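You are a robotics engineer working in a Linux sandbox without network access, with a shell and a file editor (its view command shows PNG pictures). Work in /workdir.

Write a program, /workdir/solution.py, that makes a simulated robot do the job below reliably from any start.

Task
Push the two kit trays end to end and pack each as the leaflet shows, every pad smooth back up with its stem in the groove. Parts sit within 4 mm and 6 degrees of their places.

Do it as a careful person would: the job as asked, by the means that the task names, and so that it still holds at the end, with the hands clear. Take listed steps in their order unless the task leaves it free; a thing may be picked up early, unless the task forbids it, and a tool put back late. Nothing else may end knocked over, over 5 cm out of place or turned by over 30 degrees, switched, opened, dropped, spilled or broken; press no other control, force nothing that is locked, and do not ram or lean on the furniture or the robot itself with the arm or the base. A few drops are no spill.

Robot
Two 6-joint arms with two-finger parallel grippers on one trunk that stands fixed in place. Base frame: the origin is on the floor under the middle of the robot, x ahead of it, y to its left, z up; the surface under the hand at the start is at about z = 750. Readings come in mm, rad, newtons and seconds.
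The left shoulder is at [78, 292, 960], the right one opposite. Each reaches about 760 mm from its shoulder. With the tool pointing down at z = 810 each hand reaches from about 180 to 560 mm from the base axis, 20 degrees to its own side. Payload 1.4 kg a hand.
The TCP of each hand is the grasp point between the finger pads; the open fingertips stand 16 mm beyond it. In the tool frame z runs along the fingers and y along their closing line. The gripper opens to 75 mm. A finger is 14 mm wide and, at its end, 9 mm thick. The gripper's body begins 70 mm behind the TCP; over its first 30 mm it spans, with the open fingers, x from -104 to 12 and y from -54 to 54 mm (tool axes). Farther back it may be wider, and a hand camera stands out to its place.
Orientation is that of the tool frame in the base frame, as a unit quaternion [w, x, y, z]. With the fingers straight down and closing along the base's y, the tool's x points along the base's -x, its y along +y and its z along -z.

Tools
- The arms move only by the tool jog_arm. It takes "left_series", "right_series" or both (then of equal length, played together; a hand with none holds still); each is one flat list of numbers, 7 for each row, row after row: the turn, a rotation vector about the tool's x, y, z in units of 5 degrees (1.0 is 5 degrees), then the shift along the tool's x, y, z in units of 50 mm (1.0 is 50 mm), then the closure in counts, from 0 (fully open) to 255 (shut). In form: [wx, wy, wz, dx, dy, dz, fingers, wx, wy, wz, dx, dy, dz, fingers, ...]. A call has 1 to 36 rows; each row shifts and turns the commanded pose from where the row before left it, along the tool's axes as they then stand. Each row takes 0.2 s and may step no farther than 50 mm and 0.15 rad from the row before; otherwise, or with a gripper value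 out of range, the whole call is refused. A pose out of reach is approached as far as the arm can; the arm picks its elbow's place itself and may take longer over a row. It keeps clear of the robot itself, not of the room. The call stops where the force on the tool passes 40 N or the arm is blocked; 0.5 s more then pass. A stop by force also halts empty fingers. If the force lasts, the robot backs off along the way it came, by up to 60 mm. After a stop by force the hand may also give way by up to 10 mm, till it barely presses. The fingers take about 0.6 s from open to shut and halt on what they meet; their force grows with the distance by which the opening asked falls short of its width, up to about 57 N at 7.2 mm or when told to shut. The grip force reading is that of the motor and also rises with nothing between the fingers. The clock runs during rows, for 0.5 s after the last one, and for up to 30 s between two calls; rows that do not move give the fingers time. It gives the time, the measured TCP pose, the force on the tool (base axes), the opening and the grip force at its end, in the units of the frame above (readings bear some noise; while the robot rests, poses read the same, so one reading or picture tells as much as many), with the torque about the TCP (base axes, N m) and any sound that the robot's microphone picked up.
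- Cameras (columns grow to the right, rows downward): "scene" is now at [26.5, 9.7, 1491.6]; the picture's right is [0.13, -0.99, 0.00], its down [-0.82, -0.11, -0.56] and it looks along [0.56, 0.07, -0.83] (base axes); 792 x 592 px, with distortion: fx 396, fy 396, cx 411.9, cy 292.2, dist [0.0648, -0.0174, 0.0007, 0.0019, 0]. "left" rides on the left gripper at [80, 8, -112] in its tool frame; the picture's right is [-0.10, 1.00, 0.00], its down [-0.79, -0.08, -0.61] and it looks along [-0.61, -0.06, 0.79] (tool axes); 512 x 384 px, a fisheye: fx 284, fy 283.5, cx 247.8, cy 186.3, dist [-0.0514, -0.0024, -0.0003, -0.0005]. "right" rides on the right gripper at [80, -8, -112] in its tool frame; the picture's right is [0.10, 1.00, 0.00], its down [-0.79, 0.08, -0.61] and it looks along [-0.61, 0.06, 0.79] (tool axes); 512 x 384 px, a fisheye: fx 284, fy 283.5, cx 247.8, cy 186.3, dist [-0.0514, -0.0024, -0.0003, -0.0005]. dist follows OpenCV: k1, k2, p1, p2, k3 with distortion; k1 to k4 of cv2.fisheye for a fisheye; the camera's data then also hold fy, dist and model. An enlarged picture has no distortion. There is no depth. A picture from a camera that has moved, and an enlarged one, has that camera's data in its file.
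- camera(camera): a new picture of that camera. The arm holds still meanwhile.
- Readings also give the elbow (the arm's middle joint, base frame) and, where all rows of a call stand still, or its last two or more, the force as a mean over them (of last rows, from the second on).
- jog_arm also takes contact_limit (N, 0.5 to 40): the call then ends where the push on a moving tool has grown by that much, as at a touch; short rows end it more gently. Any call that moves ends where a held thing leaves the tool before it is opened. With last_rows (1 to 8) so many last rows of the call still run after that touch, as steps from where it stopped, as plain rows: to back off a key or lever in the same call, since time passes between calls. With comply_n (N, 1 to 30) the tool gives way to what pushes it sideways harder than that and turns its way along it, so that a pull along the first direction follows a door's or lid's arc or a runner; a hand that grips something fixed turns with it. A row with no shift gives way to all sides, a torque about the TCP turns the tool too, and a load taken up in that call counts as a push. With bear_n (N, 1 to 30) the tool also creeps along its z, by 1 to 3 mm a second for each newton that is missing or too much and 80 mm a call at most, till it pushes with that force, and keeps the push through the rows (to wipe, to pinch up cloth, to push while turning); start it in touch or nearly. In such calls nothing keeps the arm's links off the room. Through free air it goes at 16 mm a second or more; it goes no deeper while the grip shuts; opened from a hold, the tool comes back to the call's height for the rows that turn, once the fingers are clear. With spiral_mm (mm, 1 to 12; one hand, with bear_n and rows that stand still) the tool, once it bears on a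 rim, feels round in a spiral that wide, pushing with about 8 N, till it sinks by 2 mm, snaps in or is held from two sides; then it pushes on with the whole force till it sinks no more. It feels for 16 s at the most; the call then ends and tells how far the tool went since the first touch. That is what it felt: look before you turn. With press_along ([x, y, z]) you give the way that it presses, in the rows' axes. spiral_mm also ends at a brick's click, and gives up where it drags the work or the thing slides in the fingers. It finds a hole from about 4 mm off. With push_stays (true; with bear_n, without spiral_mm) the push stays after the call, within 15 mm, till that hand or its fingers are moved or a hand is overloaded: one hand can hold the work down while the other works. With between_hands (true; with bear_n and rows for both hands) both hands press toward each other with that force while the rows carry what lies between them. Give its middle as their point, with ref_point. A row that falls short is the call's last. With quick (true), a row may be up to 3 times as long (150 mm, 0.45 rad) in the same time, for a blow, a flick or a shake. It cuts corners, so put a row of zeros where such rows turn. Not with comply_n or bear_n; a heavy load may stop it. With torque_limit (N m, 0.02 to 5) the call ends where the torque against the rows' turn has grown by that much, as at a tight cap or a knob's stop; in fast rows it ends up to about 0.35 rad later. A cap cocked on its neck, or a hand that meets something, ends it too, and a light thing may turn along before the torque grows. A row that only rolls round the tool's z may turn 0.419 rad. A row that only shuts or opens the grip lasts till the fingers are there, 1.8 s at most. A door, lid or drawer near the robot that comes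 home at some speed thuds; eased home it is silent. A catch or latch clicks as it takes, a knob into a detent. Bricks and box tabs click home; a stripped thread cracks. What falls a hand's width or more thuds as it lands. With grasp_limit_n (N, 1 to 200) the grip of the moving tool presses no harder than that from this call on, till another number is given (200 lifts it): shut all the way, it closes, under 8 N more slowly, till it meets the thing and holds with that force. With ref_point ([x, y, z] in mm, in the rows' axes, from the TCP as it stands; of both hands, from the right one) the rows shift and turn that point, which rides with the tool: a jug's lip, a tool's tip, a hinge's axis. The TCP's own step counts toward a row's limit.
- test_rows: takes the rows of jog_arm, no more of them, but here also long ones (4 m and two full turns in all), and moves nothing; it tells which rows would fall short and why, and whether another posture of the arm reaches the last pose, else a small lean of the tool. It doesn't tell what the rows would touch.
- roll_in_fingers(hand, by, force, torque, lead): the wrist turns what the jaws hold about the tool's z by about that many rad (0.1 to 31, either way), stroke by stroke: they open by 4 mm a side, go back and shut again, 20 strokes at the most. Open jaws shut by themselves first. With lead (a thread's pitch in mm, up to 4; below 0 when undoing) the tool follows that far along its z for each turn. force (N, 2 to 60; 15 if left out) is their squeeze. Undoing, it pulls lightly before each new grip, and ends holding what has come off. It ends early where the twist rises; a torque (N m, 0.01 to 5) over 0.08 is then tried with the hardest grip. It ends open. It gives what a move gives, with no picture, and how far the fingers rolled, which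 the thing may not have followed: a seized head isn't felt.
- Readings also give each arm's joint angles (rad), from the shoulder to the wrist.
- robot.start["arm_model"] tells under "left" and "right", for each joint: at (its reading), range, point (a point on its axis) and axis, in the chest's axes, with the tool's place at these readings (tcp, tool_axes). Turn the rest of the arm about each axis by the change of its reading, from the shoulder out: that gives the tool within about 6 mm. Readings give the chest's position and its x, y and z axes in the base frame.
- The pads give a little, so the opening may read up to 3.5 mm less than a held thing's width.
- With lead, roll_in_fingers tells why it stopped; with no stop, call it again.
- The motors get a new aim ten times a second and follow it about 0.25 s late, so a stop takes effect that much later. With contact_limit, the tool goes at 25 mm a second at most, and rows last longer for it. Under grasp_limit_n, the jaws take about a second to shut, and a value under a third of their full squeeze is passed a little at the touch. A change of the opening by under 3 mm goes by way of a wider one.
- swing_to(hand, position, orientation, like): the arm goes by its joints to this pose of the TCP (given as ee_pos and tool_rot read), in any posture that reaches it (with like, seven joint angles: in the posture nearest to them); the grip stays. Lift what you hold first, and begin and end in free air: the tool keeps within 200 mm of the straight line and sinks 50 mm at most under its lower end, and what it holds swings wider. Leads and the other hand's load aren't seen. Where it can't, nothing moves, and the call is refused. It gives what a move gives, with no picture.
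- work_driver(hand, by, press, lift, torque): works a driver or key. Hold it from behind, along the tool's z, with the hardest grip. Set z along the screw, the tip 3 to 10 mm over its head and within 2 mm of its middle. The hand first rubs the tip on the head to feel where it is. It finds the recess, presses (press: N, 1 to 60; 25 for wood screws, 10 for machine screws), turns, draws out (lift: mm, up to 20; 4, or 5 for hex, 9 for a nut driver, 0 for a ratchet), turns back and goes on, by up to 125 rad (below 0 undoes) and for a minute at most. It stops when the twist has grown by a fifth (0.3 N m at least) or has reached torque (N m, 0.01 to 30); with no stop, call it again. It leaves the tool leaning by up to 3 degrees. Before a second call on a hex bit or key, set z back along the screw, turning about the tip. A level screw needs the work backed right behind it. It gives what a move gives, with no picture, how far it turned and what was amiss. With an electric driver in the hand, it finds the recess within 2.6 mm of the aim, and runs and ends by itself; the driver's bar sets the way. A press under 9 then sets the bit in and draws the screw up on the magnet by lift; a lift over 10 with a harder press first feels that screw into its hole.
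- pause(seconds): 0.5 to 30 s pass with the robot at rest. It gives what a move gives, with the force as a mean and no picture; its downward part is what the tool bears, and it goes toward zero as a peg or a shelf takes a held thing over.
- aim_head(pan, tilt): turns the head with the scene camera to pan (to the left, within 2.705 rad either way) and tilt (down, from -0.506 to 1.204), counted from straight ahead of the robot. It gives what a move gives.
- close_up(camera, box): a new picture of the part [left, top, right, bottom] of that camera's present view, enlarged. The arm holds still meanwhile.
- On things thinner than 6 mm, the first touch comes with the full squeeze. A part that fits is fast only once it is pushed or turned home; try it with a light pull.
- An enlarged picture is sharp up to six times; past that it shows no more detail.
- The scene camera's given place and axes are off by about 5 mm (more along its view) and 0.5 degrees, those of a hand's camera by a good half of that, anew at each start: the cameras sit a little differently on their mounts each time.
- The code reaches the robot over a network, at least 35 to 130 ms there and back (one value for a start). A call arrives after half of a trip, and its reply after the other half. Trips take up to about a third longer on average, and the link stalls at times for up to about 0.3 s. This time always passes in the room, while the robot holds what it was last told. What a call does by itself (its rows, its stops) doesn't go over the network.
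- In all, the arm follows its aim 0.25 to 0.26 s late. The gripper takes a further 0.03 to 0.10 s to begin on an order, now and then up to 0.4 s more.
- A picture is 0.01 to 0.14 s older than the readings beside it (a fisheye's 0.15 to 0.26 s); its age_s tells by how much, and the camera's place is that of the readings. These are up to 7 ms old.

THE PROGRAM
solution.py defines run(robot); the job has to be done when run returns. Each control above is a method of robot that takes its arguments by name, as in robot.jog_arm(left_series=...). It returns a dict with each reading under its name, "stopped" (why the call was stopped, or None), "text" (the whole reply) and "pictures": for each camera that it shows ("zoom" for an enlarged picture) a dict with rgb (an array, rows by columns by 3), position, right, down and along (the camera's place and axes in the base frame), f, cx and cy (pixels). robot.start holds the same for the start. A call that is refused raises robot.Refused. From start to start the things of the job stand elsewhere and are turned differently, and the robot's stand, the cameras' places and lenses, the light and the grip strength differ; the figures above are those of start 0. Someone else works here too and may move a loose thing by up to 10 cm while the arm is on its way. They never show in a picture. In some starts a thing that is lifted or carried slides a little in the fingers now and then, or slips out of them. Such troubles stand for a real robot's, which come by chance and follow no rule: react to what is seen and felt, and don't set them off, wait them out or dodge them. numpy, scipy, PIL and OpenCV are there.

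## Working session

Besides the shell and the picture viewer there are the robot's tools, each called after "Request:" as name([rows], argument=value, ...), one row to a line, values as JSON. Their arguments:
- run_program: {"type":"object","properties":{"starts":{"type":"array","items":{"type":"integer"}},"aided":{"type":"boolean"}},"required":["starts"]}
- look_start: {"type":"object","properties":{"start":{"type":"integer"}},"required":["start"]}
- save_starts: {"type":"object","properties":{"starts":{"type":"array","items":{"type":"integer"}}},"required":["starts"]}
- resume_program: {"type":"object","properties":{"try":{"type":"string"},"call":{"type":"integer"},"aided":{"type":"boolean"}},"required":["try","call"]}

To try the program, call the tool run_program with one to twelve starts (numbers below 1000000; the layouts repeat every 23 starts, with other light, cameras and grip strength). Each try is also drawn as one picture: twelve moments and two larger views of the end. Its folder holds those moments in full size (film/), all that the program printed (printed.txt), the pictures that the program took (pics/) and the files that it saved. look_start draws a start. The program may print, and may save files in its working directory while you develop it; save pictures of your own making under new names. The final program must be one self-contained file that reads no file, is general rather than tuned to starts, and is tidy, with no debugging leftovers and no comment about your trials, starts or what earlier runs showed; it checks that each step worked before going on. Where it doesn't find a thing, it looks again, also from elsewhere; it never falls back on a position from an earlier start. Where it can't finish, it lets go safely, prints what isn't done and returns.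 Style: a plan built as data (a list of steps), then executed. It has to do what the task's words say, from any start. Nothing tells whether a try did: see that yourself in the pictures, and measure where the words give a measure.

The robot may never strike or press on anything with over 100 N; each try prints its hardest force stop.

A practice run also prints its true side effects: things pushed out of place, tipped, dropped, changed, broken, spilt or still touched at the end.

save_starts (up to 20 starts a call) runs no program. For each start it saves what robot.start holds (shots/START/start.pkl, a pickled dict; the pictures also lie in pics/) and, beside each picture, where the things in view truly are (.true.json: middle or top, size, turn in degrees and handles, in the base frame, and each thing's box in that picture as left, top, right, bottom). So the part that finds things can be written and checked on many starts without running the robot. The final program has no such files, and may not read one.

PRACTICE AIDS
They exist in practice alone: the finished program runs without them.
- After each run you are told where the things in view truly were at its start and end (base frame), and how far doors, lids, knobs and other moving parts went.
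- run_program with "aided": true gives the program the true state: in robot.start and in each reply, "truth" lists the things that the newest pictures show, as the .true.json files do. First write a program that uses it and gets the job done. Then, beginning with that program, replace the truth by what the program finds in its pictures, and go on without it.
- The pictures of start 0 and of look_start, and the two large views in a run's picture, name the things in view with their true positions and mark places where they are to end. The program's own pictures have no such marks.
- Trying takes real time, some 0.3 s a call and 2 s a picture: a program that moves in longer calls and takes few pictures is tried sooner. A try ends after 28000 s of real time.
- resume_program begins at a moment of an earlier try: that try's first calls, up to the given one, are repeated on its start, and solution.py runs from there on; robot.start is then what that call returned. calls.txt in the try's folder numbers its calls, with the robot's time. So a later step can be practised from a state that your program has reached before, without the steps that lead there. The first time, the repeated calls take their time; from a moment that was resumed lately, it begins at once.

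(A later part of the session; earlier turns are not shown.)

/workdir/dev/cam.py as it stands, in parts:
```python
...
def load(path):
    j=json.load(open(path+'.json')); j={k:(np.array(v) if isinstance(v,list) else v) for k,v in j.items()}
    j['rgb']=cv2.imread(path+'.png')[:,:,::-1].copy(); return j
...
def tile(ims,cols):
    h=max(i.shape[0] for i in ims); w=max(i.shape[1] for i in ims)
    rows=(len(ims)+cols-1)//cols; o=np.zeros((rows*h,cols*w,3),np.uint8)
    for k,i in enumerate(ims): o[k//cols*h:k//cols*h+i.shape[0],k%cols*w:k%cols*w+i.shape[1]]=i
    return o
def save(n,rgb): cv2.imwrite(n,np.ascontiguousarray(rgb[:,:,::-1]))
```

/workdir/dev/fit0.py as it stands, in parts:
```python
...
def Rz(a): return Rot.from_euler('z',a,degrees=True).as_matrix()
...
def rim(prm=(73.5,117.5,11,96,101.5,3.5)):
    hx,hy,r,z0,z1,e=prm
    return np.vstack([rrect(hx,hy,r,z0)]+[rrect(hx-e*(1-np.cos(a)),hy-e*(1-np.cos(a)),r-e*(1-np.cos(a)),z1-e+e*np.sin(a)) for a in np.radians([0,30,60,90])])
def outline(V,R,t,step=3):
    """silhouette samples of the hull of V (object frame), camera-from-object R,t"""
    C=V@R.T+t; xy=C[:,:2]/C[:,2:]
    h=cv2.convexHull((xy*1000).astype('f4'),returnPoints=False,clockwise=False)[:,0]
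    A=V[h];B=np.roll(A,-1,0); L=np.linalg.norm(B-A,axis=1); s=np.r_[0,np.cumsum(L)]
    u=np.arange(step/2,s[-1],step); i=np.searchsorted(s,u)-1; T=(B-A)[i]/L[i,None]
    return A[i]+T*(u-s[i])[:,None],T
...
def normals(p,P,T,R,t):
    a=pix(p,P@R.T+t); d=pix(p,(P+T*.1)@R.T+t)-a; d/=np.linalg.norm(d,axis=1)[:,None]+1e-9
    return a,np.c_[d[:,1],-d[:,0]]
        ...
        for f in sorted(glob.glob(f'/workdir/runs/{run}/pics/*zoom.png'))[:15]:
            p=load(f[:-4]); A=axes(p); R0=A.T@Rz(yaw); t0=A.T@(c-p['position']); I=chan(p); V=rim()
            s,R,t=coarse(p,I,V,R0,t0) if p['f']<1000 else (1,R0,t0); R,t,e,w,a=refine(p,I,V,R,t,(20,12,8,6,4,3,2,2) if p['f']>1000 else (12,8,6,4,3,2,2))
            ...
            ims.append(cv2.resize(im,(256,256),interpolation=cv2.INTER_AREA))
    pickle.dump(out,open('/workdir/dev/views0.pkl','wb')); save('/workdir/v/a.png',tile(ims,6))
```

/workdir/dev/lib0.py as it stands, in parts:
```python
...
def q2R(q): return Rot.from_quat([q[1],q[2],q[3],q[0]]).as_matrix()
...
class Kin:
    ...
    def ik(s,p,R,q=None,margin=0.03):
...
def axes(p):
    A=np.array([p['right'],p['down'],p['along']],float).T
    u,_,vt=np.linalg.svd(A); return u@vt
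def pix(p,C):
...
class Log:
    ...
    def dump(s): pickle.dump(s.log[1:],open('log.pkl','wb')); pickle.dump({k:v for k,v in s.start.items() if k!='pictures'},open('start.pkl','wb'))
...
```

```bash
cd /workdir; cat runs/009*/printed.txt | head -44
```

```text
big err [-3.7 -1.9  2. ] [-0.   0.2  0.2] F [-5.5, -1.5, -2.7] t 2.0
pause err [-3.5 -1.2  2. ] [-0.   0.2  0.3] F [-4.5, -1.1, -0.9] t 3.6
pause err [-3.4 -1.2  2. ] [-0.   0.2  0.3] F [-3.8, -2.0, -0.7] t 5.1
pause err [-3.3 -1.2  2. ] [-0.   0.1  0.3] F [-3.5, -1.0, -0.9] t 6.7
zero rows err [-3.2 -1.1  2.1] [0.  0.1 0.3] F [-4.0, 0.0, -0.1] t 8.4
[1, 0, 0] 2 err [-3.2 -0.8  0.9] [0.  0.2 0.2] F [-3.6, -2.1, -1.0] t 9.2
[1, 0, 0] 4 err [-1.3  0.2  1.3] [ 0.1 -0.1  0.2] F [-5.5, -0.5, -1.4] t 10.0
[1, 0, 0] 6 err [-1.3 -0.2  1.3] [ 0.1 -0.2  0.1] F [-7.1, -1.5, -1.9] t 10.7
[1, 0, 0] 8 err [-1.5  0.6  1.4] [ 0.1 -0.2  0.1] F [-3.7, -1.2, -0.5] t 11.5
[1, 0, 0] 10 err [-1.6  1.   1.1] [ 0.1 -0.2  0.1] F [-5.1, -1.3, -1.4] t 12.3
[1, 0, 0] 8 err [0.6 1.  1.1] [ 0.1 -0.2  0.1] F [-0.6, -0.3, -0.7] t 13.1
[1, 0, 0] 6 err [2.5 1.2 1.2] [ 0.1 -0.3  0.1] F [3.0, 0.9, 1.4] t 13.8
[1, 0, 0] 4 err [ 1.3  0.6 -1.1] [0.  0.3 0.2] F [2.2, 0.6, 1.5] t 14.6
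[1, 0, 0] 2 err [ 0.7  0.4 -2.9] [-0.2  0.8  0.2] F [3.2, 0.5, -0.1] t 15.4
[1, 0, 0] 0 err [ 1.1  0.1 -1.8] [-0.1  0.6  0.3] F [4.6, 0.9, 1.2] t 16.1
[0, 1, 0] 2 err [ 0.6 -1.1 -1.9] [-0.1  0.7  0.1] F [1.9, -0.3, 0.3] t 16.9
[0, 1, 0] 4 err [ 0.1 -1.1 -2. ] [-0.1  0.7  0.1] F [2.5, 0.0, 0.0] t 17.7
[0, 1, 0] 6 err [-0.5 -1.2 -1.8] [-0.1  0.7  0.1] F [-1.4, -1.2, -1.0] t 18.4
[0, 1, 0] 8 err [-0.9 -1.8 -1.8] [-0.1  0.7  0.1] F [0.5, -1.1, 0.5] t 19.2
[0, 1, 0] 10 err [-1.7 -1.7 -1.9] [-0.1  0.7  0.1] F [0.2, -1.1, 0.2] t 20.0
[0, 1, 0] 8 err [-1.5 -0.2 -1.9] [-0.1  0.7  0.1] F [0.3, -0.5, -0.5] t 20.8
[0, 1, 0] 6 err [-1.   0.8 -1.8] [-0.1  0.7  0. ] F [0.9, 0.5, -0.3] t 21.5
[0, 1, 0] 4 err [-0.9  2.3 -1.9] [-0.1  0.6  0. ] F [1.8, 1.4, 1.6] t 22.3
[0, 1, 0] 2 err [ 0.   1.5 -1.9] [-0.1  0.7  0. ] F [0.9, 0.4, -0.5] t 23.1
[0, 1, 0] 0 err [ 0.3  1.6 -1.6] [-0.1  0.6  0. ] F [5.8, 1.3, 1.3] t 23.8
[0, 0, -1] 2 err [ 0.5  1.8 -1.2] [-0.1  0.6  0. ] F [3.9, 1.3, 0.7] t 24.6
[0, 0, -1] 4 err [ 0.2  1.5 -1. ] [-0.1  0.6  0. ] F [4.6, 2.2, 1.0] t 25.4
[0, 0, -1] 6 err [-0.3  1.4 -1.2] [-0.1  0.6  0. ] F [3.5, 0.9, 0.7] t 26.1
[0, 0, -1] 8 err [-0.1  1.1 -0.3] [-0.1  0.5  0. ] F [3.4, 0.9, 1.1] t 26.9
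[0, 0, -1] 10 err [ 0.   1.3 -0.3] [-0.1  0.5  0. ] F [3.7, 0.8, 0.0] t 27.7
[0, 0, -1] 8 err [-0.2  1.3 -2.2] [-0.1  0.5  0. ] F [2.2, 1.4, -0.8] t 28.4
[0, 0, -1] 6 err [-0.5  0.9 -4.1] [-0.1  0.6 -0.1] F [-2.5, 0.7, -2.2] t 29.2
[0, 0, -1] 4 err [-2.1  0.5 -5.3] [-0.2  0.9 -0.1] F [-0.7, 0.3, -2.3] t 30.0
[0, 0, -1] 2 err [-1.7  0.5 -5.3] [-0.2  0.9 -0.1] F [-2.6, -0.6, -3.2] t 30.8
[0, 0, -1] 0 err [-1.9  0.5 -6.6] [-0.2  1.  -0.1] F [-1.1, 1.8, -1.6] t 31.5
up err [-1.4  1.1 -6.6] [-0.2  1.   0. ] F [-0.1, -0.3, -1.7] t 32.5
down err [1.2 1.3 1.4] [ 0.  -0.  -0.1] F [2.1, 0.2, 1.3] t 34.3
up err [-1.4  0.8 -5.2] [-0.2  0.8  0. ] F [-4.2, -1.7, -2.6] t 35.2
down err [0.  0.9 0.6] [-0.   0.2  0. ] F [2.4, 0.9, 1.3] t 37.0
up err [-1.2  0.1 -3.5] [-0.2  0.7 -0.1] F [-5.1, -0.5, -2.8] t 38.0
down err [0.7 0.9 1.6] [-0.   0.1  0. ] F [2.7, 1.2, 1.9] t 39.7
  servo [ 1.3  1.9 -3.5] [-0.3  0.2 -0.1] [0. 0. 0.]
  servo [ 0.  -0.5 -0.1] [-0.2  0.  -0.1] [ 1.3  1.9 -3.5]
  servo [-1.6 -0.7  0.2] [-0.1  0.   0.2] [ 1.3  1.4 -3.6]
```

```bash
cd /workdir
cat > dev/trk.py <<'EOF'
import sys; sys.path.insert(0,'/workdir/dev')
from lib0 import *
np.set_printoptions(precision=1,suppress=True,linewidth=200)
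def ana(run,side,pr):
    st=pickle.load(open(f'/workdir/runs/{run}/start.pkl','rb')); k=Kin(st,side); L=pickle.load(open(f'/workdir/runs/{run}/log.pkl','rb'))
    p,R=np.array(st[side+'_ee_pos']),q2R(st[side+'_tool_rot']); qm=k.at; E=[]
    for n,kw,r in L:
        if n=='jog_arm' and side+'_series' in kw:
            for w in np.reshape(kw[side+'_series'],(-1,7)): p=p+R@w[3:6]*50; R=R@Rot.from_rotvec(np.radians(w[:3]*5)).as_matrix()
            q,_=k.ik(np.array(r[side+'_ee_pos']),q2R(r[side+'_tool_rot']),np.array(r[side+'_joint angles'])[Kin.J],0); qc,e=k.ik(p,R,q,0)
            if pr: print('lag',(qc-q)*1000,'moved',(q-qm)*1000,round(e))
            if e<1: E.append(np.r_[qc-q,q-qm]*1000)
            qm=q
    E=np.array(E)
    for j in range(6):
        a=E[E[:,6+j]>3,j]; b=E[E[:,6+j]<-3,j]; print(j,'up',len(a),np.median(a).round(1),a.std().round(1),'down',len(b),np.median(b).round(1),b.std().round(1))
ana('009_start15','right',0); ana('005_start15','right',0); ana('005_start14','left',1)
EOF
python3 dev/trk.py
```

```text
0 up 10 3.6 2.1 down 4 -2.7 0.6
1 up 11 10.6 4.2 down 6 -14.0 4.4
2 up 16 12.1 4.0 down 16 -9.1 4.3
3 up 11 3.4 2.3 down 13 -7.8 2.9
4 up 3 1.6 5.9 down 5 -1.4 4.3
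5 up 13 5.7 2.5 down 6 -2.8 1.6
0 up 11 6.1 3.2 down 7 -5.6 1.8
1 up 8 8.1 5.6 down 9 -5.0 2.5
2 up 9 9.3 5.0 down 9 -7.8 4.4
3 up 9 4.9 3.8 down 9 -7.0 4.4
4 up 9 11.7 3.5 down 8 -8.4 4.8
5 up 11 6.7 3.7 down 7 -3.9 4.8
lag [ -2.7  15.6 -31.    7.7  -9.2  -2.8] moved [-1355.1  -136.7   177.3   -34.2    16.3 -1354.4] 0
lag [ -0.6  15.8 -30.4   8.2  -7.7   1.4] moved [-2.1 -0.1 -0.6 -0.5 -1.5 -4.1] 0
lag [ -1.3  17.3 -32.2  10.   -9.    0.7] moved [ 0.8 -1.4  1.5 -1.6  1.3  0.8] 0
lag [ -0.3  17.3 -32.5  10.4  -9.    1.6] moved [-1.   0.   0.4 -0.4  0.  -1. ] 0
lag [  4.8  -6.7 -11.1  -5.7   7.1   2.7] moved [1155.   -38.9  -41.1 -154.5  -17.   858.8] 0
lag [ 3.5 -8.7 10.5 -2.9 -5.7  8.9] moved [  54.3 -282.9  295.1 -268.3  -36.   119.6] 0
lag [-14.3  -6.8  14.  -10.1 -17.8 -17. ] moved [-260.5 -152.1  271.  -187.9 -320.9 -268.6] 0
lag [ -9.2  15.5 -26.4  27.4 -11.1  -7.2] moved [-231.1  542.  -338.1  163.3 -298.9   42.8] 0
lag [  0.3  19.2 -31.6  22.2   6.3   2.4] moved [ 129.2   50.1 -375.5  346.3  247.7  260.8] 0
lag [  1.3  13.7 -12.5   7.6  10.1  -0. ] moved [261.2  80.5 -98.8  19.3 286.1 359.4] 0
lag [ 3.2  4.3  6.9 -5.9  5.6 -1.7] moved [289.5 103.8 -88.5  51.3 336.4 121.2] 0
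lag [  1.5 -14.   17.7 -11.2  -4.2   2.3] moved [  24.  -461.8  493.8 -250.7  -21.2  105.5] 0
lag [ 3.5 -7.5  8.7 -4.1  6.4  5.4] moved [297.3 -67.1 131.2 -82.1 357.  310. ] 0
lag [  5.1  15.3 -23.8  14.3   5.4   9. ] moved [ 72.5 237.3 -75.8  78.9  95.  346.3] 0
lag [-10.3  -3.5  10.5 -12.3 -11.5  -7.5] moved [-326.5 -541.2  476.5 -440.6 -381.5 -529.8] 0
lag [ -8.7  13.2 -15.5   8.7 -15.8 -12. ] moved [ -693.6   406.4  -446.7   453.1  -797.7 -2431.7] 0
lag [  2.4   5.9  -7.2  -0.6   7.9 -12.5] moved [1209.2  291.5  -89.   173.8 1160.7 -336.2] 0
lag [  4.1 -15.2  13.5  -6.4  12.    3.1] moved [ 116.2 -184.   237.1 -175.9  142.5  141.5] 0
lag [  4.6 -12.7  10.6  -5.2  13.8   8.3] moved [ 135.   -62.6  385.4 -301.9  202.6    3.8] 0
0 up 11 3.5 1.5 down 5 -9.2 3.7
1 up 7 13.7 5.0 down 9 -7.5 8.6
2 up 8 10.5 14.5 down 8 -14.0 11.4
3 up 7 8.7 10.9 down 9 -5.7 5.6
4 up 9 6.4 6.2 down 7 -11.1 7.8
5 up 11 2.7 4.7 down 6 -9.7 6.2
```

```bash
cd /workdir
cat > dev/shp.py <<'EOF'
from fit0 import *
from scipy.spatial import ConvexHull
def box(x,y,z): return np.array([[a,b,c] for a in x for b in y for c in z],float)
def cylz(c,r,zs,n=32): return np.array([[c[0]+r*np.cos(a),c[1]+r*np.sin(a),z] for a in np.arange(n)*2*np.pi/n for z in zs])
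def cyly(c,r,ys,n=48): return np.array([[c[0]+r*np.cos(a),y,c[1]+r*np.sin(a)] for a in np.arange(n)*2*np.pi/n for y in ys])
def sil(pieces,R,t,step=2):
    H=[]
    for V in pieces:
        C=V@R.T+t; xy=(C[:,:2]/C[:,2:]*1000).astype('f4'); H.append(cv2.convexHull(xy)[:,0])
    Ps=[];Ts=[]
    for i,V in enumerate(pieces):
        P,T=outline(V,R,t,step); C=P@R.T+t; xy=C[:,:2]/C[:,2:]*1000; keep=np.ones(len(P),bool)
        for j,h in enumerate(H):
            if j!=i:
                e=np.roll(h,-1,0)-h; n=np.c_[e[:,1],-e[:,0]]/(np.linalg.norm(e,axis=1)[:,None]+1e-9)
                keep&=((xy[:,None]-h)*n).sum(2).max(1)>0.3*1000/C[:,2]
        Ps.append(P[keep]);Ts.append(T[keep])
    return np.vstack(Ps),np.vstack(Ts)
def edge(I,a,n,rad):
    o=np.arange(-rad-1,rad+1.01,.5); X=a[:,None]+o[None,:,None]*n[:,None]
    v=cv2.remap(I,X[...,0].astype('f4'),X[...,1].astype('f4'),cv2.INTER_LINEAR,borderMode=cv2.BORDER_REPLICATE)
    g=(v[:,:-4]-v[:,4:]); m=np.abs(v[:,:-4])+np.abs(v[:,4:])+30; o=o[2:-2]; k=np.argmax(g*np.exp(-.5*(o/rad)**2),1); k=np.clip(k,1,len(o)-2); r=np.arange(len(a))
    y0,y1,y2=g[r,k-1],g[r,k],g[r,k+1]; d=np.clip(.5*(y0-y2)/np.minimum(y0-2*y1+y2,-1e-6),-1,1)
    ins=(a>2).all(1)&(a[:,0]<I.shape[1]-3)&(a[:,1]<I.shape[0]-3)
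    return o[k]+.5*d,y1/m[r,k]*ins
def fitp(p,I,pieces,R,t,rads,prior=(.1,20)):
    x0=np.zeros(6); L=np.diag([1/prior[0]**2]*3+[1/prior[1]**2]*3)
    for rad in rads:
        P,T=sil(pieces,R,t); a,n=normals(p,P,T,R,t); d,g=edge(I,a,n,rad); tg=a+n*d[:,None]
        for it in range(3):
            C=P@R.T+t; a=pix(p,C); e=((tg-a)*n).sum(1)
            G=np.stack([((pix(p,C+np.eye(3)[k]*.01)-a)*n).sum(1)/.01 for k in range(3)],1); J=np.c_[np.cross(C,G),G]
            w=np.clip(g/.12,0,1)/(1+(e/(rad/4))**2)/max(1,rad/3)**2; x=np.linalg.solve(J.T@(J*w[:,None])+L,J.T@(w*e)-L@x0); x0+=x
            q=Rot.from_rotvec(x[:3]).as_matrix(); R=q@R; t=q@t+x[3:]
    return R,t,e,w,a
def ch(p,k): 
    f=p['rgb'].astype('f4'); return cv2.GaussianBlur(f[...,0] if k=='r' else -f.max(2),(0,0),.6)
def ortho(p,R,t,o,ex,ey,ur,vr,S=6,gam=.6,grid=5):
    """object plane o+u*ex+v*ey ; u to the right, v up"""
    U,V=np.meshgrid(np.arange(ur[0],ur[1],1/S),np.arange(vr[1],vr[0],-1/S)); P=np.array(o)+U[...,None]*np.array(ex)+V[...,None]*np.array(ey)
    uv=pix(p,P.reshape(-1,3)@R.T+t).astype('f4').reshape(*U.shape,2); im=(255*(cv2.remap(p['rgb'],uv[...,0],uv[...,1],cv2.INTER_CUBIC)/255.)**gam).astype('u1')
    for u in range(int(ur[0]//grid*grid),int(ur[1]),grid):
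        for v in range(int(vr[0]//grid*grid),int(vr[1]),grid): cv2.circle(im,(int((u-ur[0])*S),int((vr[1]-v)*S)),1,(255,0,0) if u==0 or v==0 else (255,255,0) if u%25==0 or v%25==0 else (0,255,255),-1)
    return im
EOF
cat > dev/cal8.py <<'EOF'
from shp import *
D='/workdir/runs/008_start15/pics/'; out={}
board=[box((-150,150),(-65,65),(1,6))]; rest=[box((-142.5,142.5),(-50,50),(1,6))]
def put(n,At,pos): out[n]=(At,pos)
for raw,zs,pcs,c,yaw in [(f'{n:03d}_right',[n+1,n+2,n+3],board,[400,-402,750],7) for n in (13,20,27)]+[(f'{n:03d}_left',[n+1,n+2],rest,[402,430,750],4) for n in (88,93,99,105)]:
    p=load(D+raw); A=axes(p); R0=A.T@Rz(yaw); t0=A.T@(c-p['position'])
    R,t,e,w,a=fitp(p,ch(p,'r'),pcs,R0,t0,(25,20,15,10,8,6,4,3,2,2)); At=Rz(yaw)@R.T; pos=c-At@t
    print(raw,np.sqrt((w*e*e).sum()/w.sum()).round(2),w.mean().round(2),pos-p['position'],np.degrees(Rot.from_matrix(At@A.T).as_rotvec()))
    for z in zs: put(z,At,pos)
for n in (38,42,47,51,56,61,70,74,79):
    p=load(D+f'{n:03d}_'+('right' if n<65 else 'left')); A=axes(p); c,yaw=([360,-159,751],4) if n<65 else ([338,180,751],0)
    R0=A.T@Rz(yaw); t0=A.T@(c-p['position']); R,t,e,w,a=fitp(p,ch(p,'r'),[rim((73.5,117.5,10.5,96,102,3))],R0,t0,(15,10,8,6,4,3,2,2),(.03,7)); At=Rz(yaw)@R.T; pos=c-At@t
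    print(n,np.sqrt((w*e*e).sum()/w.sum()).round(2),w.mean().round(2),pos-p['position'],np.degrees(Rot.from_matrix(At@A.T).as_rotvec())); put(n+1,At,pos)
p=load('/workdir/runs/005_start15/pics/008_zoom'); A=axes(p); c=np.array([360,-159,751]); R,t,e,w,a=fitp(p,ch(p,'r'),[rim((73.5,117.5,10.5,96,102,3))],A.T@Rz(4),A.T@(c-p['position']),(25,20,15,10,8,6,4,3,2,2),(.01,5))
At=Rz(4)@R.T; pos=c-At@t; print(pos-p['position'],np.degrees(Rot.from_matrix(At@A.T).as_rotvec()))
for n in range(3,9): put(n,At,pos)
pickle.dump(out,open('/workdir/dev/cal8.pkl','wb'))
def rel(n,c,yaw): At,pos=out[n]; return load(D+f'{n:03d}_zoom'),At.T@Rz(yaw),At.T@(np.array(c)-pos)
ims=[]
for n in (14,21,28): ims.append(ortho(*rel(n,[328,-410,756],6),[0,0,14],[0,-1,0],[1,0,0],(-62,62),(-17,17),4))
for n in (15,22,29): ims.append(ortho(*rel(n,[378,-405,756],5),[0,0,12],[0,-1,0],[1,0,0],(-62,62),(-17,17),4))
for n in (16,23,30): ims.append(ortho(*rel(n,[484,-392,756],7),[0,0,30],[0,-1,0],[1,0,0],(-62,62),(-17,17),4))
for n,c,y in ((3,[328,-410,756],6),(4,[378,-405,756],5),(5,[484,-392,756],7)): ims.append(ortho(*rel(n,c,y),[0,0,0],[0,-1,0],[0,0,1],(-62,62),(-15,40),4))
save('/workdir/v/a.png',np.vstack([tile(ims[:9],3),tile(ims[9:],3)]))
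EOF
cd dev; python3 cal8.py
```

```text
013_right 0.17 0.55 [-13.09   5.09  -2.03] [-0.15 -0.15 -2.01]
020_right 0.23 0.82 [ 3.85  3.24 -4.44] [-0.88 -0.84 -1.89]
027_right 0.29 0.56 [ -9.37 -19.09 -13.18] [ 3.97  0.27 -2.26]
088_left 0.4 0.27 [-36.08 -16.19 -25.83] [ 3.55 -2.17  2.89]
093_left 0.33 0.43 [  1.28  -0.67 -11.99] [ 0.41 -1.36  3.7 ]
099_left 0.3 0.34 [40.23  6.2  -3.91] [-3.93 -2.01  1.83]
105_left 0.21 0.5 [-2.83  1.15 -6.37] [-2.11 -0.66  2.53]
38 nan 0.0 [-0.  0.  0.] [-0. -0. -0.]
42 0.18 0.48 [-6.73  3.07 -2.43] [-0.04  1.66 -0.93]
47 0.25 0.56 [-9.06 -5.21 -2.84] [ 0.13  0.8  -2.09]
51 0.2 0.45 [-7.71  0.61 -8.58] [ 0.27 -0.66 -1.77]
56 0.11 0.45 [-1.81  0.31 -3.22] [ 1.87  0.53 -0.52]
61 0.2 0.39 [-8.06 -8.67  9.06] [ 3.78 -1.82  0.48]
70 0.17 0.38 [-2.89 -0.33  7.7 ] [ 0.91 -0.72  3.85]
74 0.31 0.44 [-6.17 -2.43 -3.95] [-0.63  0.34  3.35]
79 0.59 0.23 [ 0.5  -3.99  3.46] [1.59 3.48 1.83]
[-2.36 -1.76  2.69] [0.18 0.41 0.96]/workdir/dev/cal8.py:13: RuntimeWarning: invalid value encountered in scalar divide
  print(n,np.sqrt((w*e*e).sum()/w.sum()).round(2),w.mean().round(2),pos-p['position'],np.degrees(Rot.from_matrix(At@A.T).as_rotvec())); put(n+1,At,pos)
```

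View /workdir/v/a.png

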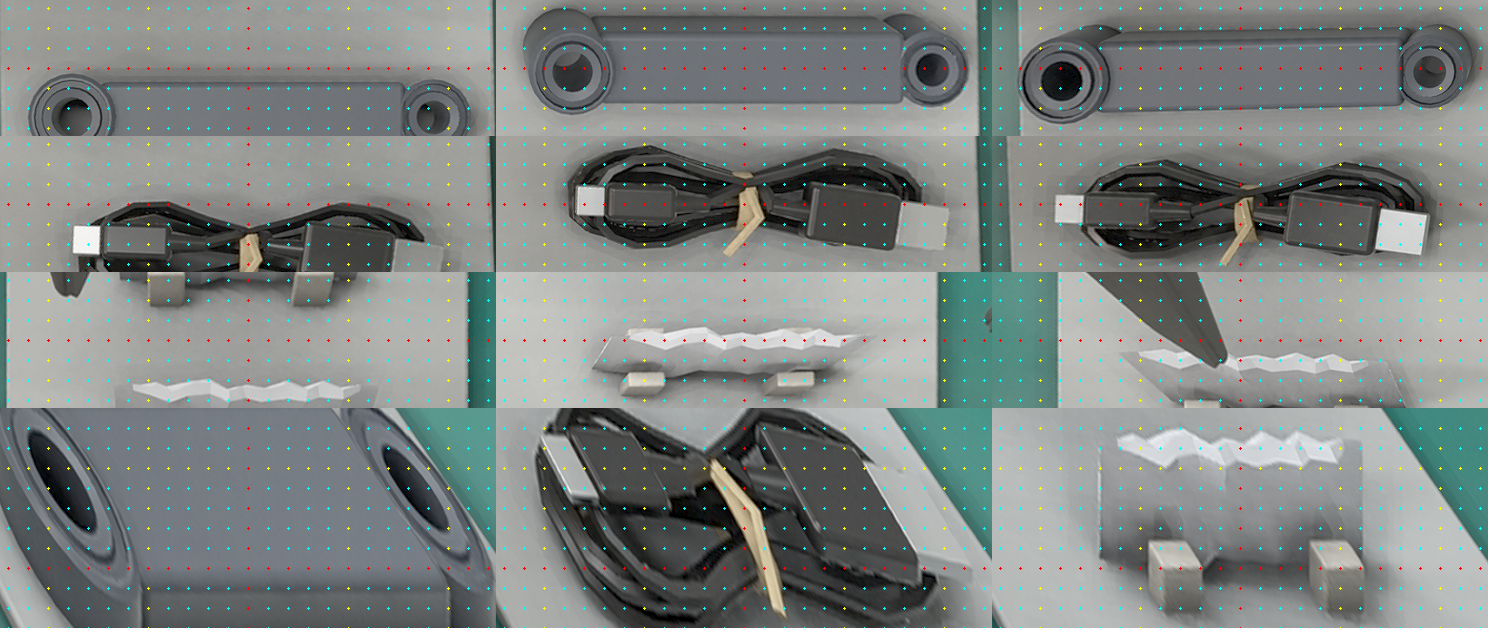

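```bash
mkdir -p /workdir/src; cd /workdir; cat > src/10_geometry.py <<'EOF'
import math

import cv2
import numpy as np
from scipy.spatial import ConvexHull

DEG = math.pi / 180
TABLE = 750.0


# ---------------------------------------------------------------- poses

def pose(shift=(0, 0, 0), turn=(0, 0, 0)):
    """A 4 x 4 pose from a shift (mm) and a rotation vector (rad)."""
    out = np.eye(4)
    out[:3, :3] = cv2.Rodrigues(np.array(turn, float))[0]
    out[:3, 3] = shift
    return out


def about(axis, degrees):
    return pose(turn=np.eye(3)["xyz".index(axis)] * degrees * DEG)


def inverse(frame):
    out = np.eye(4)
    out[:3, :3] = frame[:3, :3].T
    out[:3, 3] = -frame[:3, :3].T @ frame[:3, 3]
    return out


def from_six(six):
    return pose(six[:3], six[3:])


def to_six(frame):
    """The shift and the rotation vector of a pose."""
    turn = frame[:3, :3]
    sine = np.array([turn[2, 1] - turn[1, 2], turn[0, 2] - turn[2, 0], turn[1, 0] - turn[0, 1]]) / 2
    size, cosine = np.linalg.norm(sine), (np.trace(turn) - 1) / 2
    if size < 1e-4:
        return np.r_[frame[:3, 3], sine if cosine > 0 else cv2.Rodrigues(turn)[0].ravel()]
    return np.r_[frame[:3, 3], sine * math.atan2(size, cosine) / size]


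def difference(goal, now):
    """The shift and the turn, in base axes, that lead from one pose to another."""
    return np.r_[goal[:3, 3] - now[:3, 3], to_six(goal @ inverse(now))[3:]]


def moved(frame, shift=(0, 0, 0), turn=(0, 0, 0)):
    """A pose shifted along the base axes and turned about its own origin."""
    out = pose(turn=turn) @ frame
    out[:3, 3] = frame[:3, 3] + shift
    return out


def carry(frame, points):
    return np.asarray(points, float) @ frame[:3, :3].T + frame[:3, 3]


def flat(x, y, z, degrees):
    return pose((x, y, z), (0, 0, degrees * DEG))


def heading(frame):
    """Where a pose's x axis points, in degrees."""
    return math.degrees(math.atan2(frame[1, 0] - frame[0, 1], frame[0, 0] + frame[1, 1]))


def wrapped(degrees):
    return (degrees + 180) % 360 - 180


def frame_of(axes, position):
    """A pose from three measured axes (rows) and a position."""
    left, _, right = np.linalg.svd(np.array(axes, float).T)
    out = pose(position)
    out[:3, :3] = left @ right
    return out


def quaternion_pose(position, quaternion):
    w, vector = quaternion[0], np.array(quaternion[1:], float)
    size = np.linalg.norm(vector) + 1e-12
    return pose(position, vector / size * 2 * math.atan2(size, w))


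def sigmas(shift, degrees):
    """Six standard deviations from shifts in mm and turns in degrees."""
    return np.r_[np.broadcast_to(shift, 3), np.broadcast_to(degrees, 3) * DEG]


# ---------------------------------------------------------------- kinematics

class Chain:
    """The six joints of one arm."""

    JOINTS = [0, 1, 3, 4, 5, 6]

    def __init__(self, start, side):
        model = start["arm_model"][side]
        chest = frame_of(start["chest axes"], start["chest position"])
        self.rest = np.array(model["at"])[self.JOINTS]
        self.range = np.array(model["range"])[self.JOINTS]
        self.points = carry(chest, np.array(model["point"])[self.JOINTS])
        self.axes = np.array(model["axis"])[self.JOINTS] @ chest[:3, :3].T
        self.axes /= np.linalg.norm(self.axes, axis=1, keepdims=True)
        self.tool = chest @ frame_of(model["tool_axes"], model["tcp"])

    def links(self, angles):
        """The tool's pose, and a point on and the direction of each joint's axis."""
        frame, points, axes = np.eye(4), [], []
        for point, axis, angle in zip(self.points, self.axes, angles - self.rest):
            points.append(frame[:3, :3] @ point + frame[:3, 3])
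            axes.append(frame[:3, :3] @ axis)
            step = pose(turn=axis * angle)
            step[:3, 3] = point - step[:3, :3] @ point
            frame = frame @ step
        return frame @ self.tool, np.array(points), np.array(axes)

    def forward(self, angles):
        return self.links(angles)[0]

    def jacobian(self, angles):
        tool, points, axes = self.links(angles)
        return tool, np.vstack([np.cross(axes, tool[:3, 3] - points).T, axes.T])

    def weight(self, angles, load):
        """The rough torque of gravity (N m) on each joint, with a load in kg."""
        tool, points, axes = self.links(angles)
        masses = [(0.9, (points[1] + points[2]) / 2, 2), (0.9, (points[2] + points[3]) / 2, 3),
                  (0.4, points[3], 3), (0.4, points[4], 4),
                  (0.9, carry(tool, (-35, 0, -100)), 6), (load, tool[:3, 3], 6)]
        torque = np.zeros(6)
        for mass, centre, joints in masses:
            lever = centre - points[:joints]
            torque[:joints] += mass * 9.81e-3 * (lever[:, 0] * axes[:joints, 1] - lever[:, 1] * axes[:joints, 0])
        return torque

    def solve(self, goal, seed=None, margin=0.0):
        """Joint angles for a pose, and by how much (mm) they miss it."""
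        low, high = self.range[:, 0] + margin, self.range[:, 1] - margin
        low[2] = max(low[2], 0.32 + margin)
        angles = np.clip(self.guess(goal) if seed is None else seed, low, high)
        scale = np.array([1, 1, 1, 200, 200, 200])
        for _ in range(40):
            tool, jacobian = self.jacobian(angles)
            error, jacobian = difference(goal, tool) * scale, jacobian * scale[:, None]
            step = np.linalg.solve(jacobian.T @ jacobian + 5 * np.eye(6), jacobian.T @ error)
            before = angles
            angles = np.clip(angles + step * min(1, 0.5 / (np.abs(step).max() + 1e-9)), low, high)
            if np.abs(angles - before).max() < 5e-5:
                break
        return angles, float(np.linalg.norm(error))

    def guess(self, goal):
        """Angles with the elbow up that come near a pose."""
        wrist = carry(goal, (-44, 0, -166)) - self.points[0]
        angles = np.array([math.atan2(wrist[1], wrist[0]) * self.axes[0, 2], 0.5, 1.5, 1.0, math.pi / 2, 0.0])
        tool, _, axes = self.links(angles)
        angles[5] = math.radians(heading(inverse(tool) @ goal)) * np.sign(axes[5] @ tool[:3, 2])
        return angles

EOF
cat > src/30_vision.py <<'EOF'

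# ---------------------------------------------------------------- pictures

class View:
    """A picture with its lens; arm is the arm that carried the camera, if any."""

    def __init__(self, picture, arm=None):
        self.rgb = picture["rgb"]
        self.size = np.array(self.rgb.shape[1::-1])
        self.model, self.dist = picture.get("model"), picture.get("dist")
        self.focal = np.array([picture["f"], picture.get("fy", picture["f"])])
        self.centre = np.array([picture["cx"], picture["cy"]])
        self.given = frame_of([picture[key] for key in ("right", "down", "along")], picture["position"])
        self.arm = arm
        if arm:
            self.angles = arm.chain.solve(self.given @ inverse(arm.mount), arm.angles)[0]
        self.tones, self.slopes = {}, {}

    def pixels(self, points):
        """Where points in the camera's frame appear."""
        radius = np.hypot(points[..., :1], points[..., 1:2]) + 1e-9
        if self.model == "fisheye":
            angle = np.arctan2(radius, points[..., 2:])
            bent = np.minimum(angle, 1.5) ** 2
            plane = points[..., :2] / radius * angle * np.polyval([*self.dist[::-1], 1], bent)
        else:
            plane = points[..., :2] / np.maximum(points[..., 2:], 1)
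        if self.model == "radial":
            k1, k2, p1, p2, k3 = self.dist
            x, y = plane[..., :1], plane[..., 1:]
            r2 = np.minimum(x * x + y * y, 3)
            plane = plane * (1 + k1 * r2 + k2 * r2 ** 2 + k3 * r2 ** 3) + np.concatenate(
                [2 * p1 * x * y + p2 * (r2 + 2 * x * x), p1 * (r2 + 2 * y * y) + 2 * p2 * x * y], -1)
        return plane * self.focal + self.centre

    def shows(self, pixels, border=4):
        inside = ((pixels > border) & (pixels < self.size - 1 - border)).all(-1)
        if self.model == "fisheye":
            inside &= np.linalg.norm(pixels - self.centre, axis=-1) < 0.93 * self.focal[0]
        return inside

    def tone(self, name):
        """A grey picture in which things of that colour stand out bright."""
        if name not in self.tones:
            red, green, blue = cv2.split(cv2.GaussianBlur(self.rgb.astype(np.float32), (0, 0), 0.6))
            colour = np.maximum(np.maximum(green - red, red - blue), 0)
            self.tones[name] = {"dark": lambda: -(green + 1.5 * colour),
                                "pulp": lambda: red + np.maximum(red - blue, 0),
                                "grey": lambda: green - np.minimum(1.5 * colour, green)}[name]()
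        return self.tones[name]

    def slope(self, name, blur):
        """The tone's gradient, scaled so that any clear edge has about length 1."""
        if (name, blur) not in self.slopes:
            tone = cv2.GaussianBlur(self.tone(name), (0, 0), blur)
            slope = np.dstack([cv2.Sobel(tone, -1, 1, 0), cv2.Sobel(tone, -1, 0, 1)]) * blur / 8
            floor = 0.04 * (np.abs(tone) + 30)
            self.slopes[name, blur] = slope / (np.linalg.norm(slope, axis=2) + floor)[..., None]
        return self.slopes[name, blur]


def sample(image, pixels):
    pixels = pixels.astype(np.float32)
    return cv2.remap(image, pixels[..., 0], pixels[..., 1], cv2.INTER_LINEAR, borderMode=cv2.BORDER_REPLICATE)


def crossing(planes, eye, rays, margin):
    """How far along each ray it enters a convex solid; infinite where it misses."""
    towards = rays @ planes[:, :3].T
    towards[np.abs(towards) < 1e-9] = 1e-9
    depth = (margin - planes[:, :3] @ eye - planes[:, 3]) / towards
    enter = np.where(towards < 0, depth, 0).max(1)
    return np.where(enter < np.where(towards > 0, depth, np.inf).min(1), enter, np.inf)


def outline(shape, relative, step):
    """Points and tangents, in a shape's frame, of its outline as seen from a camera."""
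    eye = inverse(relative)[:3, 3]
    points, tangents = [], []
    for index, solid in enumerate(shape.solids[:shape.drawn]):
        seen = carry(relative, solid)
        axis = seen.mean(0) / np.linalg.norm(seen.mean(0))
        across = np.cross((0, 1, 0), axis)
        plane = seen @ np.array([across, np.cross(axis, across)]).T / np.maximum(seen @ axis, 1)[:, None]
        corners = solid[cv2.convexHull((plane * 1000).astype(np.float32), returnPoints=False)[:, 0]]
        sides = np.roll(corners, -1, 0) - corners
        ends = np.r_[0, np.cumsum(np.linalg.norm(sides, axis=1))]
        along = np.arange(step / 2, ends[-1], step)
        side = np.searchsorted(ends, along) - 1
        tangent = sides[side] / np.diff(ends)[side, None]
        point = corners[side] + tangent * (along - ends[side])[:, None]
        free = np.ones(len(point), bool)
        for other, planes in enumerate(shape.planes):
            if other != index:
                free &= np.isinf(crossing(planes, eye, point - eye, 0.4))
        points.append(point[free])
        tangents.append(tangent[free])
    return np.vstack(points), np.vstack(tangents)


def edges(view, shape, relative, others, margin=2.0):
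    """The unhidden outline: its points, pixels, outward normals and the pixels' Jacobians."""
    points, tangents = outline(shape, relative, shape.step)
    seen = carry(relative, points)
    free = view.shows(view.pixels(seen)) & (seen[:, 2] > 10)
    for other, place in others:
        back = inverse(place)
        rays = seen @ back[:3, :3].T
        alike = other.tone == shape.tone != "pulp"
        for planes in other.blockers:
            free &= crossing(planes, back[:3, 3], rays, margin if other.tone != "pulp" else 0) > (1e9 if alike else 1)
    points, tangents, seen = points[free], tangents[free], seen[free]
    pixels = view.pixels(seen)
    slope = np.stack([view.pixels(seen + axis * 0.01) - pixels for axis in relative[:3, :3].T], 2) / 0.01
    along = np.einsum("nij,nj->ni", slope, tangents)
    normals = along[:, ::-1] * (1, -1) / (np.linalg.norm(along, axis=1, keepdims=True) + 1e-9)
    return points, pixels, normals, np.concatenate([slope, np.cross(points[:, None], slope)], 2)


def nearest_edge(tone, pixels, normals, reach):
    """Offset along each normal of the best fall in tone within reach, and its contrast."""
    offsets = np.arange(-reach - 1, reach + 1.01, 0.5)
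    values = sample(tone, pixels[:, None] + offsets[None, :, None] * normals[:, None])
    fall, offsets = values[:, :-4] - values[:, 4:], offsets[2:-2]
    level = np.abs(values[:, :-4]) + np.abs(values[:, 4:]) + 40
    peak = (fall[:, 1:-1] >= fall[:, :-2]) & (fall[:, 1:-1] > fall[:, 2:])
    merit = np.where(peak, np.minimum(fall / level, 0.2)[:, 1:-1], 0) * np.exp(-(offsets[1:-1] / reach) ** 2)
    rows, best = np.arange(len(pixels)), merit.argmax(1) + 1
    before, top, after = (fall[rows, best + i] for i in (-1, 0, 1))
    fine = np.clip(0.5 * (before - after) / np.minimum(before - 2 * top + after, -1e-6), -1, 1)
    return offsets[best] + 0.5 * fine, np.where(merit.max(1) > 0, top / level[rows, best], 0)


def scatter(view, shape, relative, spread, others):
    """The most likely offset of a shape's pose, by trying many within its spread."""
    _, pixels, normals, jacobian = edges(view, shape, relative, others)
    if len(pixels) < 12:
        return np.zeros(6)
    keep = np.linspace(0, len(pixels) - 1, min(len(pixels), 110)).astype(int)
    pixels, normals, jacobian = pixels[keep], normals[keep], jacobian[keep].reshape(-1, 6)
    root = np.linalg.cholesky(spread)
    moves = (jacobian @ root).astype(np.float32)
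    width = math.sqrt((moves ** 2).sum() / len(keep))
    blur = max(1.0, min(4.0, round(width / 4)))
    random = np.random.default_rng(0)
    tried = random.standard_normal((int(np.clip(40 * (width / blur) ** 2, 600, 12000)), 6)) * 1.3
    _, gains, directions = np.linalg.svd(moves / math.sqrt(len(keep)), full_matrices=False)
    for blur in (blur, max(1.0, blur / 2), max(1.0, blur / 2), 1.0):
        where = pixels + (tried.astype(np.float32) @ moves.T).reshape(len(tried), -1, 2)
        match = -(sample(view.slope(shape.tone, blur), where) * normals).sum(2)
        score = (match * np.abs(match)).mean(1) - 0.004 * (tried ** 2).sum(1)
        best = tried[np.argsort(-score)[:25]]
        jitter = random.standard_normal((25, 40, 6)) * np.minimum(0.5 * blur / (gains + 1e-9), 0.5)
        jitter[:, 0] = 0
        tried = (best[:, None] + jitter @ directions).reshape(-1, 6)
    return root @ best[0]


def register(view, shape, relative, spread, others):
    """Fit a shape's outline to a picture.

    Returns the pose seen from the camera, the information that the edges hold on it, their
    pull away from it, the share of the outline that was found and the outline's length in mm.
    """
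    spread = spread + np.diag(sigmas(0.05, 0.02) ** 2)
    offset = scatter(view, shape, relative, spread, others)
    prior, tone = np.linalg.inv(spread), view.tone(shape.tone)
    scale = view.focal[0] / np.linalg.norm(carry(relative, shape.middle))
    noise = math.hypot(0.3, shape.rough * scale)
    for reach in np.maximum((5, 4, 3, 3, 2.5), 3 * noise).round(0):
        points, pixels, normals, jacobian = edges(view, shape, relative @ from_six(offset), others)
        if len(points) < 12:
            return None
        gap, contrast = nearest_edge(tone, pixels, normals, reach)
        rows, step = np.einsum("ni,nij->nj", normals, jacobian), np.zeros(6)
        for _ in range(4):
            miss = gap - rows @ step
            weight = np.clip(contrast / 0.06, 0, 1) ** 2 / (1 + (miss / max(noise, reach / 5)) ** 2) ** 2
            weight *= shape.step / 12 / noise ** 2
            information, pull = rows.T @ (rows * weight[:, None]), rows.T @ (weight * gap)
            step = np.linalg.solve(information + prior, pull - prior @ offset)
        offset = to_six(from_six(offset) @ from_six(step))
    found = (np.abs(gap - rows @ step) < 2.2 * noise) & (contrast > 0.03)
    return relative @ from_six(offset), information, pull - information @ step, found.mean(), len(found) * shape.step


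# ---------------------------------------------------------------- what the robot believes

class Thing:
    """Something with a shape; its pose counts from the base, or from the hand that holds it."""

    def __init__(self, name, shape):
        self.name, self.shape = name, shape
        self.frame, self.holder = None, None


class World:
    """One Kalman filter over the errors of the cameras and arms and the poses of all things."""

    JOINT_ERROR = np.array([0.6, 1.0, 1.5, 3.0, 3.0, 3.0]) * DEG
    JOINT_SAG = np.array([0.01, 0.1, 0.1, 0.6, 0.6, 0.3]) * DEG
    PLAY = sigmas(0.9, 0.25)

    def __init__(self):
        self.mean, self.cov, self.blocks = np.zeros(0), np.zeros((0, 0)), {}
        self.things, self.arms = [], []
        self.forget("scene", sigmas((3.5, 3.5, 6), 0.5))

    def add_arm(self, arm):
        self.arms.append(arm)
        for part, spread in (("joints", self.JOINT_ERROR), ("sag", self.JOINT_SAG), ("stand", sigmas(1.5, 0.1)),
                             ("play", self.PLAY), ("mount", sigmas(2.0, 0.25))):
            self.forget((arm, part), spread)

    def forget(self, key, spread):
        """Start six numbers of the state afresh."""
        if key not in self.blocks:
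            self.blocks[key] = np.arange(6) + len(self.mean)
            self.mean, self.cov = np.pad(self.mean, (0, 6)), np.pad(self.cov, (0, 6))
        block = self.blocks[key]
        self.mean[block], self.cov[block], self.cov[:, block] = 0, 0, 0
        self.cov[block, block] = spread ** 2

    def loosen(self, key, spread):
        block = self.blocks[key]
        self.cov[block, block] += spread ** 2

    def fade(self, arm, travel):
        """An arm's play changes as it moves."""
        block, kept = self.blocks[arm, "play"], math.exp(-travel / 200)
        self.mean[block] *= kept
        self.cov[block] *= kept
        self.cov[:, block] *= kept
        self.loosen((arm, "play"), self.PLAY * math.sqrt(1 - kept ** 2))

    def put(self, thing, frame, spread, holder=None):
        """Take a thing to be at a pose in the base frame."""
        if thing not in self.things:
            self.things.append(thing)
        thing.frame, thing.holder = inverse(self.hand(holder)) @ frame if holder else frame, holder
        self.forget(thing, spread)

    def drop(self, thing):
        if thing in self.things:
            self.things.remove(thing)
        thing.frame, thing.holder = None, None

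    def value(self, key):
        return self.mean[self.blocks[key]]

    def hand(self, arm, angles=None):
        """The true pose of a hand at these joint readings."""
        angles = arm.angles if angles is None else angles
        bent = angles + self.value((arm, "joints")) + self.value((arm, "sag")) * arm.weight(angles)
        stand, play = self.value((arm, "stand")), self.value((arm, "play"))
        tool = arm.chain.forward(bent)
        tool = moved(tool, stand[:3] + np.cross(stand[3:], tool[:3, 3] - arm.chain.points[0]), stand[3:])
        return moved(tool, play[:3], play[3:])

    def eye(self, view):
        if view.arm:
            return self.hand(view.arm, view.angles) @ view.arm.mount @ from_six(self.value((view.arm, "mount")))
        return view.given @ from_six(self.value("scene"))

    def place(self, thing):
        own = thing.frame @ from_six(self.value(thing))
        return self.hand(thing.holder) @ own if thing.holder else own

    def relative(self, view, thing):
        if view.arm and thing.holder is view.arm:
            mount = view.arm.mount @ from_six(self.value((view.arm, "mount")))
            return inverse(mount) @ thing.frame @ from_six(self.value(thing))
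        return inverse(self.eye(view)) @ self.place(thing)

    def sensitivity(self, view, thing, about_pose):
        """A thing's pose in a view, counted from about_pose, and its Jacobian by the state."""
        keys = [thing, (view.arm, "mount") if view.arm else "scene"]
        for arm in {view.arm} ^ {thing.holder}:
            keys += [(arm, part) for part in ("joints", "sag", "stand", "play")] if arm else []
        back = inverse(about_pose)
        here = to_six(back @ self.relative(view, thing))
        jacobian = np.zeros((6, len(self.mean)))
        for index in np.concatenate([self.blocks[key] for key in keys]):
            self.mean[index] += 1e-3
            jacobian[:, index] = (to_six(back @ self.relative(view, thing)) - here) / 1e-3
            self.mean[index] -= 1e-3
        return here, jacobian

    def match(self, view, thing):
        """Fit a thing in a picture, near where it is believed to be."""
        expected = self.relative(view, thing)
        jacobian = self.sensitivity(view, thing, expected)[1]
        others = [(other.shape, self.relative(view, other)) for other in self.things if other is not thing]
        return register(view, thing.shape, expected, jacobian @ self.cov @ jacobian.T, others)

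    def observe(self, view, thing):
        """Find a thing in a picture and learn from it; False where it isn't there."""
        fit = self.match(view, thing)
        if fit is None or fit[3] < thing.shape.share or fit[4] < thing.shape.length:
            return False
        self.learn(view, thing, *fit[:3])
        return True

    def learn(self, view, thing, fitted, information, pull):
        soften = np.linalg.inv(np.eye(6) + information @ np.diag(sigmas(0.15, 0.08) ** 2))
        information, pull, before = soften @ information, soften @ pull, self.mean.copy()
        for _ in range(3):
            here, jacobian = self.sensitivity(view, thing, fitted)
            shared = self.cov @ jacobian.T
            gain = shared @ np.linalg.inv(np.eye(6) + information @ jacobian @ shared)
            self.mean = before + gain @ (pull - information @ (here + jacobian @ (before - self.mean)))
        self.cov -= gain @ information @ shared.T
        self.cov = (self.cov + self.cov.T) / 2

EOF
cat > src/20_shapes.py <<'EOF'

# ---------------------------------------------------------------- shapes
# Each shape is a set of convex solids. A tray's frame lies under its middle, x away from the
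# groove's side and y towards the cable's end; a part's axes are those of its tray when packed.

def block(xs, ys, zs):
    return np.array([(x, y, z) for x in xs for y in ys for z in zs], float)


def slab(half_x, half_y, radius, levels, centre=(0, 0)):
    """An upright solid with rounded corners; levels are (height, inset) pairs."""
    angles = np.arange(32) * math.pi / 16 + math.pi / 32
    ring = np.c_[np.cos(angles), np.sin(angles)]
    core = np.sign(ring) * (half_x - radius, half_y - radius) + centre
    return np.vstack([np.c_[core + ring * (radius - inset), np.full(32, z)] for z, inset in levels])


def peg(centre, radius, low, high):
    return slab(radius, radius, radius, [(low, 0), (high, 0)], centre)


def axle(levels):
    """A round solid along y; levels are (y, radius) pairs."""
    angles = np.arange(48) * math.pi / 24
    return np.vstack([np.c_[r * np.cos(angles), np.full(48, y), r * np.sin(angles)] for y, r in levels])


def prism(profile, ys):
    return np.array([(x, y, z) for x, z in profile for y in ys], float)


def planes_of(solid):
    return np.unique(ConvexHull(solid).equations.round(3), axis=0)


class Shape:
    """tone: its colour; step: the spacing of outline points; rough: how far (mm) the real outline
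    strays; share and length: how much of the outline must be found; drawn: how many of the
    solids give an outline; walls: what hides other things, where not the solids themselves."""

    def __init__(self, solids, tone, step=2.0, rough=0.15, share=0.5, length=60, drawn=None, walls=None):
        self.solids, self.tone, self.step, self.rough = solids, tone, step, rough
        self.share, self.length, self.drawn = share, length, drawn
        self.planes = [planes_of(solid) for solid in solids]
        self.blockers = [planes_of(solid) for solid in walls] if walls else self.planes
        self.points = np.vstack(solids)
        self.middle = (self.points.min(0) + self.points.max(0)) / 2


TRAY = Shape(
    [slab(73.5, 117.5, 10.5, [(97, 0), (100, 0), (101.5, 0.4), (102.6, 1.5), (103, 3)])], "pulp",
    step=4.0, rough=0.25, length=160,
    walls=[block((-73, 73), (107, 117), (97, 103)), block((-73, 73), (-117, -106), (97, 103)),
           block((-73, -63), (-117, 117), (97, 103)), block((64, 73), (-117, 117), (97, 103)),
           block((-66, 66), (106, 109), (30, 100)), block((-66, 66), (-108, -105), (0, 100)),
           block((-66, -63), (-108, 108), (30, 100)), block((-66, -33), (-66, 28), (30, 100)),
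           block((-66, -33), (70, 85), (30, 100)), block((12, 34), (-4, 28), (30, 96)),
           block((12, 34), (-80, -44), (30, 96)), block((12, 66), (-80, 28), (30, 69)),
           block((34, 66), (17, 30), (30, 100)), block((57, 66), (-80, -14), (30, 94)),
           block((34, 66), (28, 71), (30, 87)), block((12, 66), (69, 107), (30, 60))])
BOARD = Shape([block((-150, 150), (-65, 65), (2, 6))], "grey", step=4.0, length=160)
EOF
```

```text
(no output)
```

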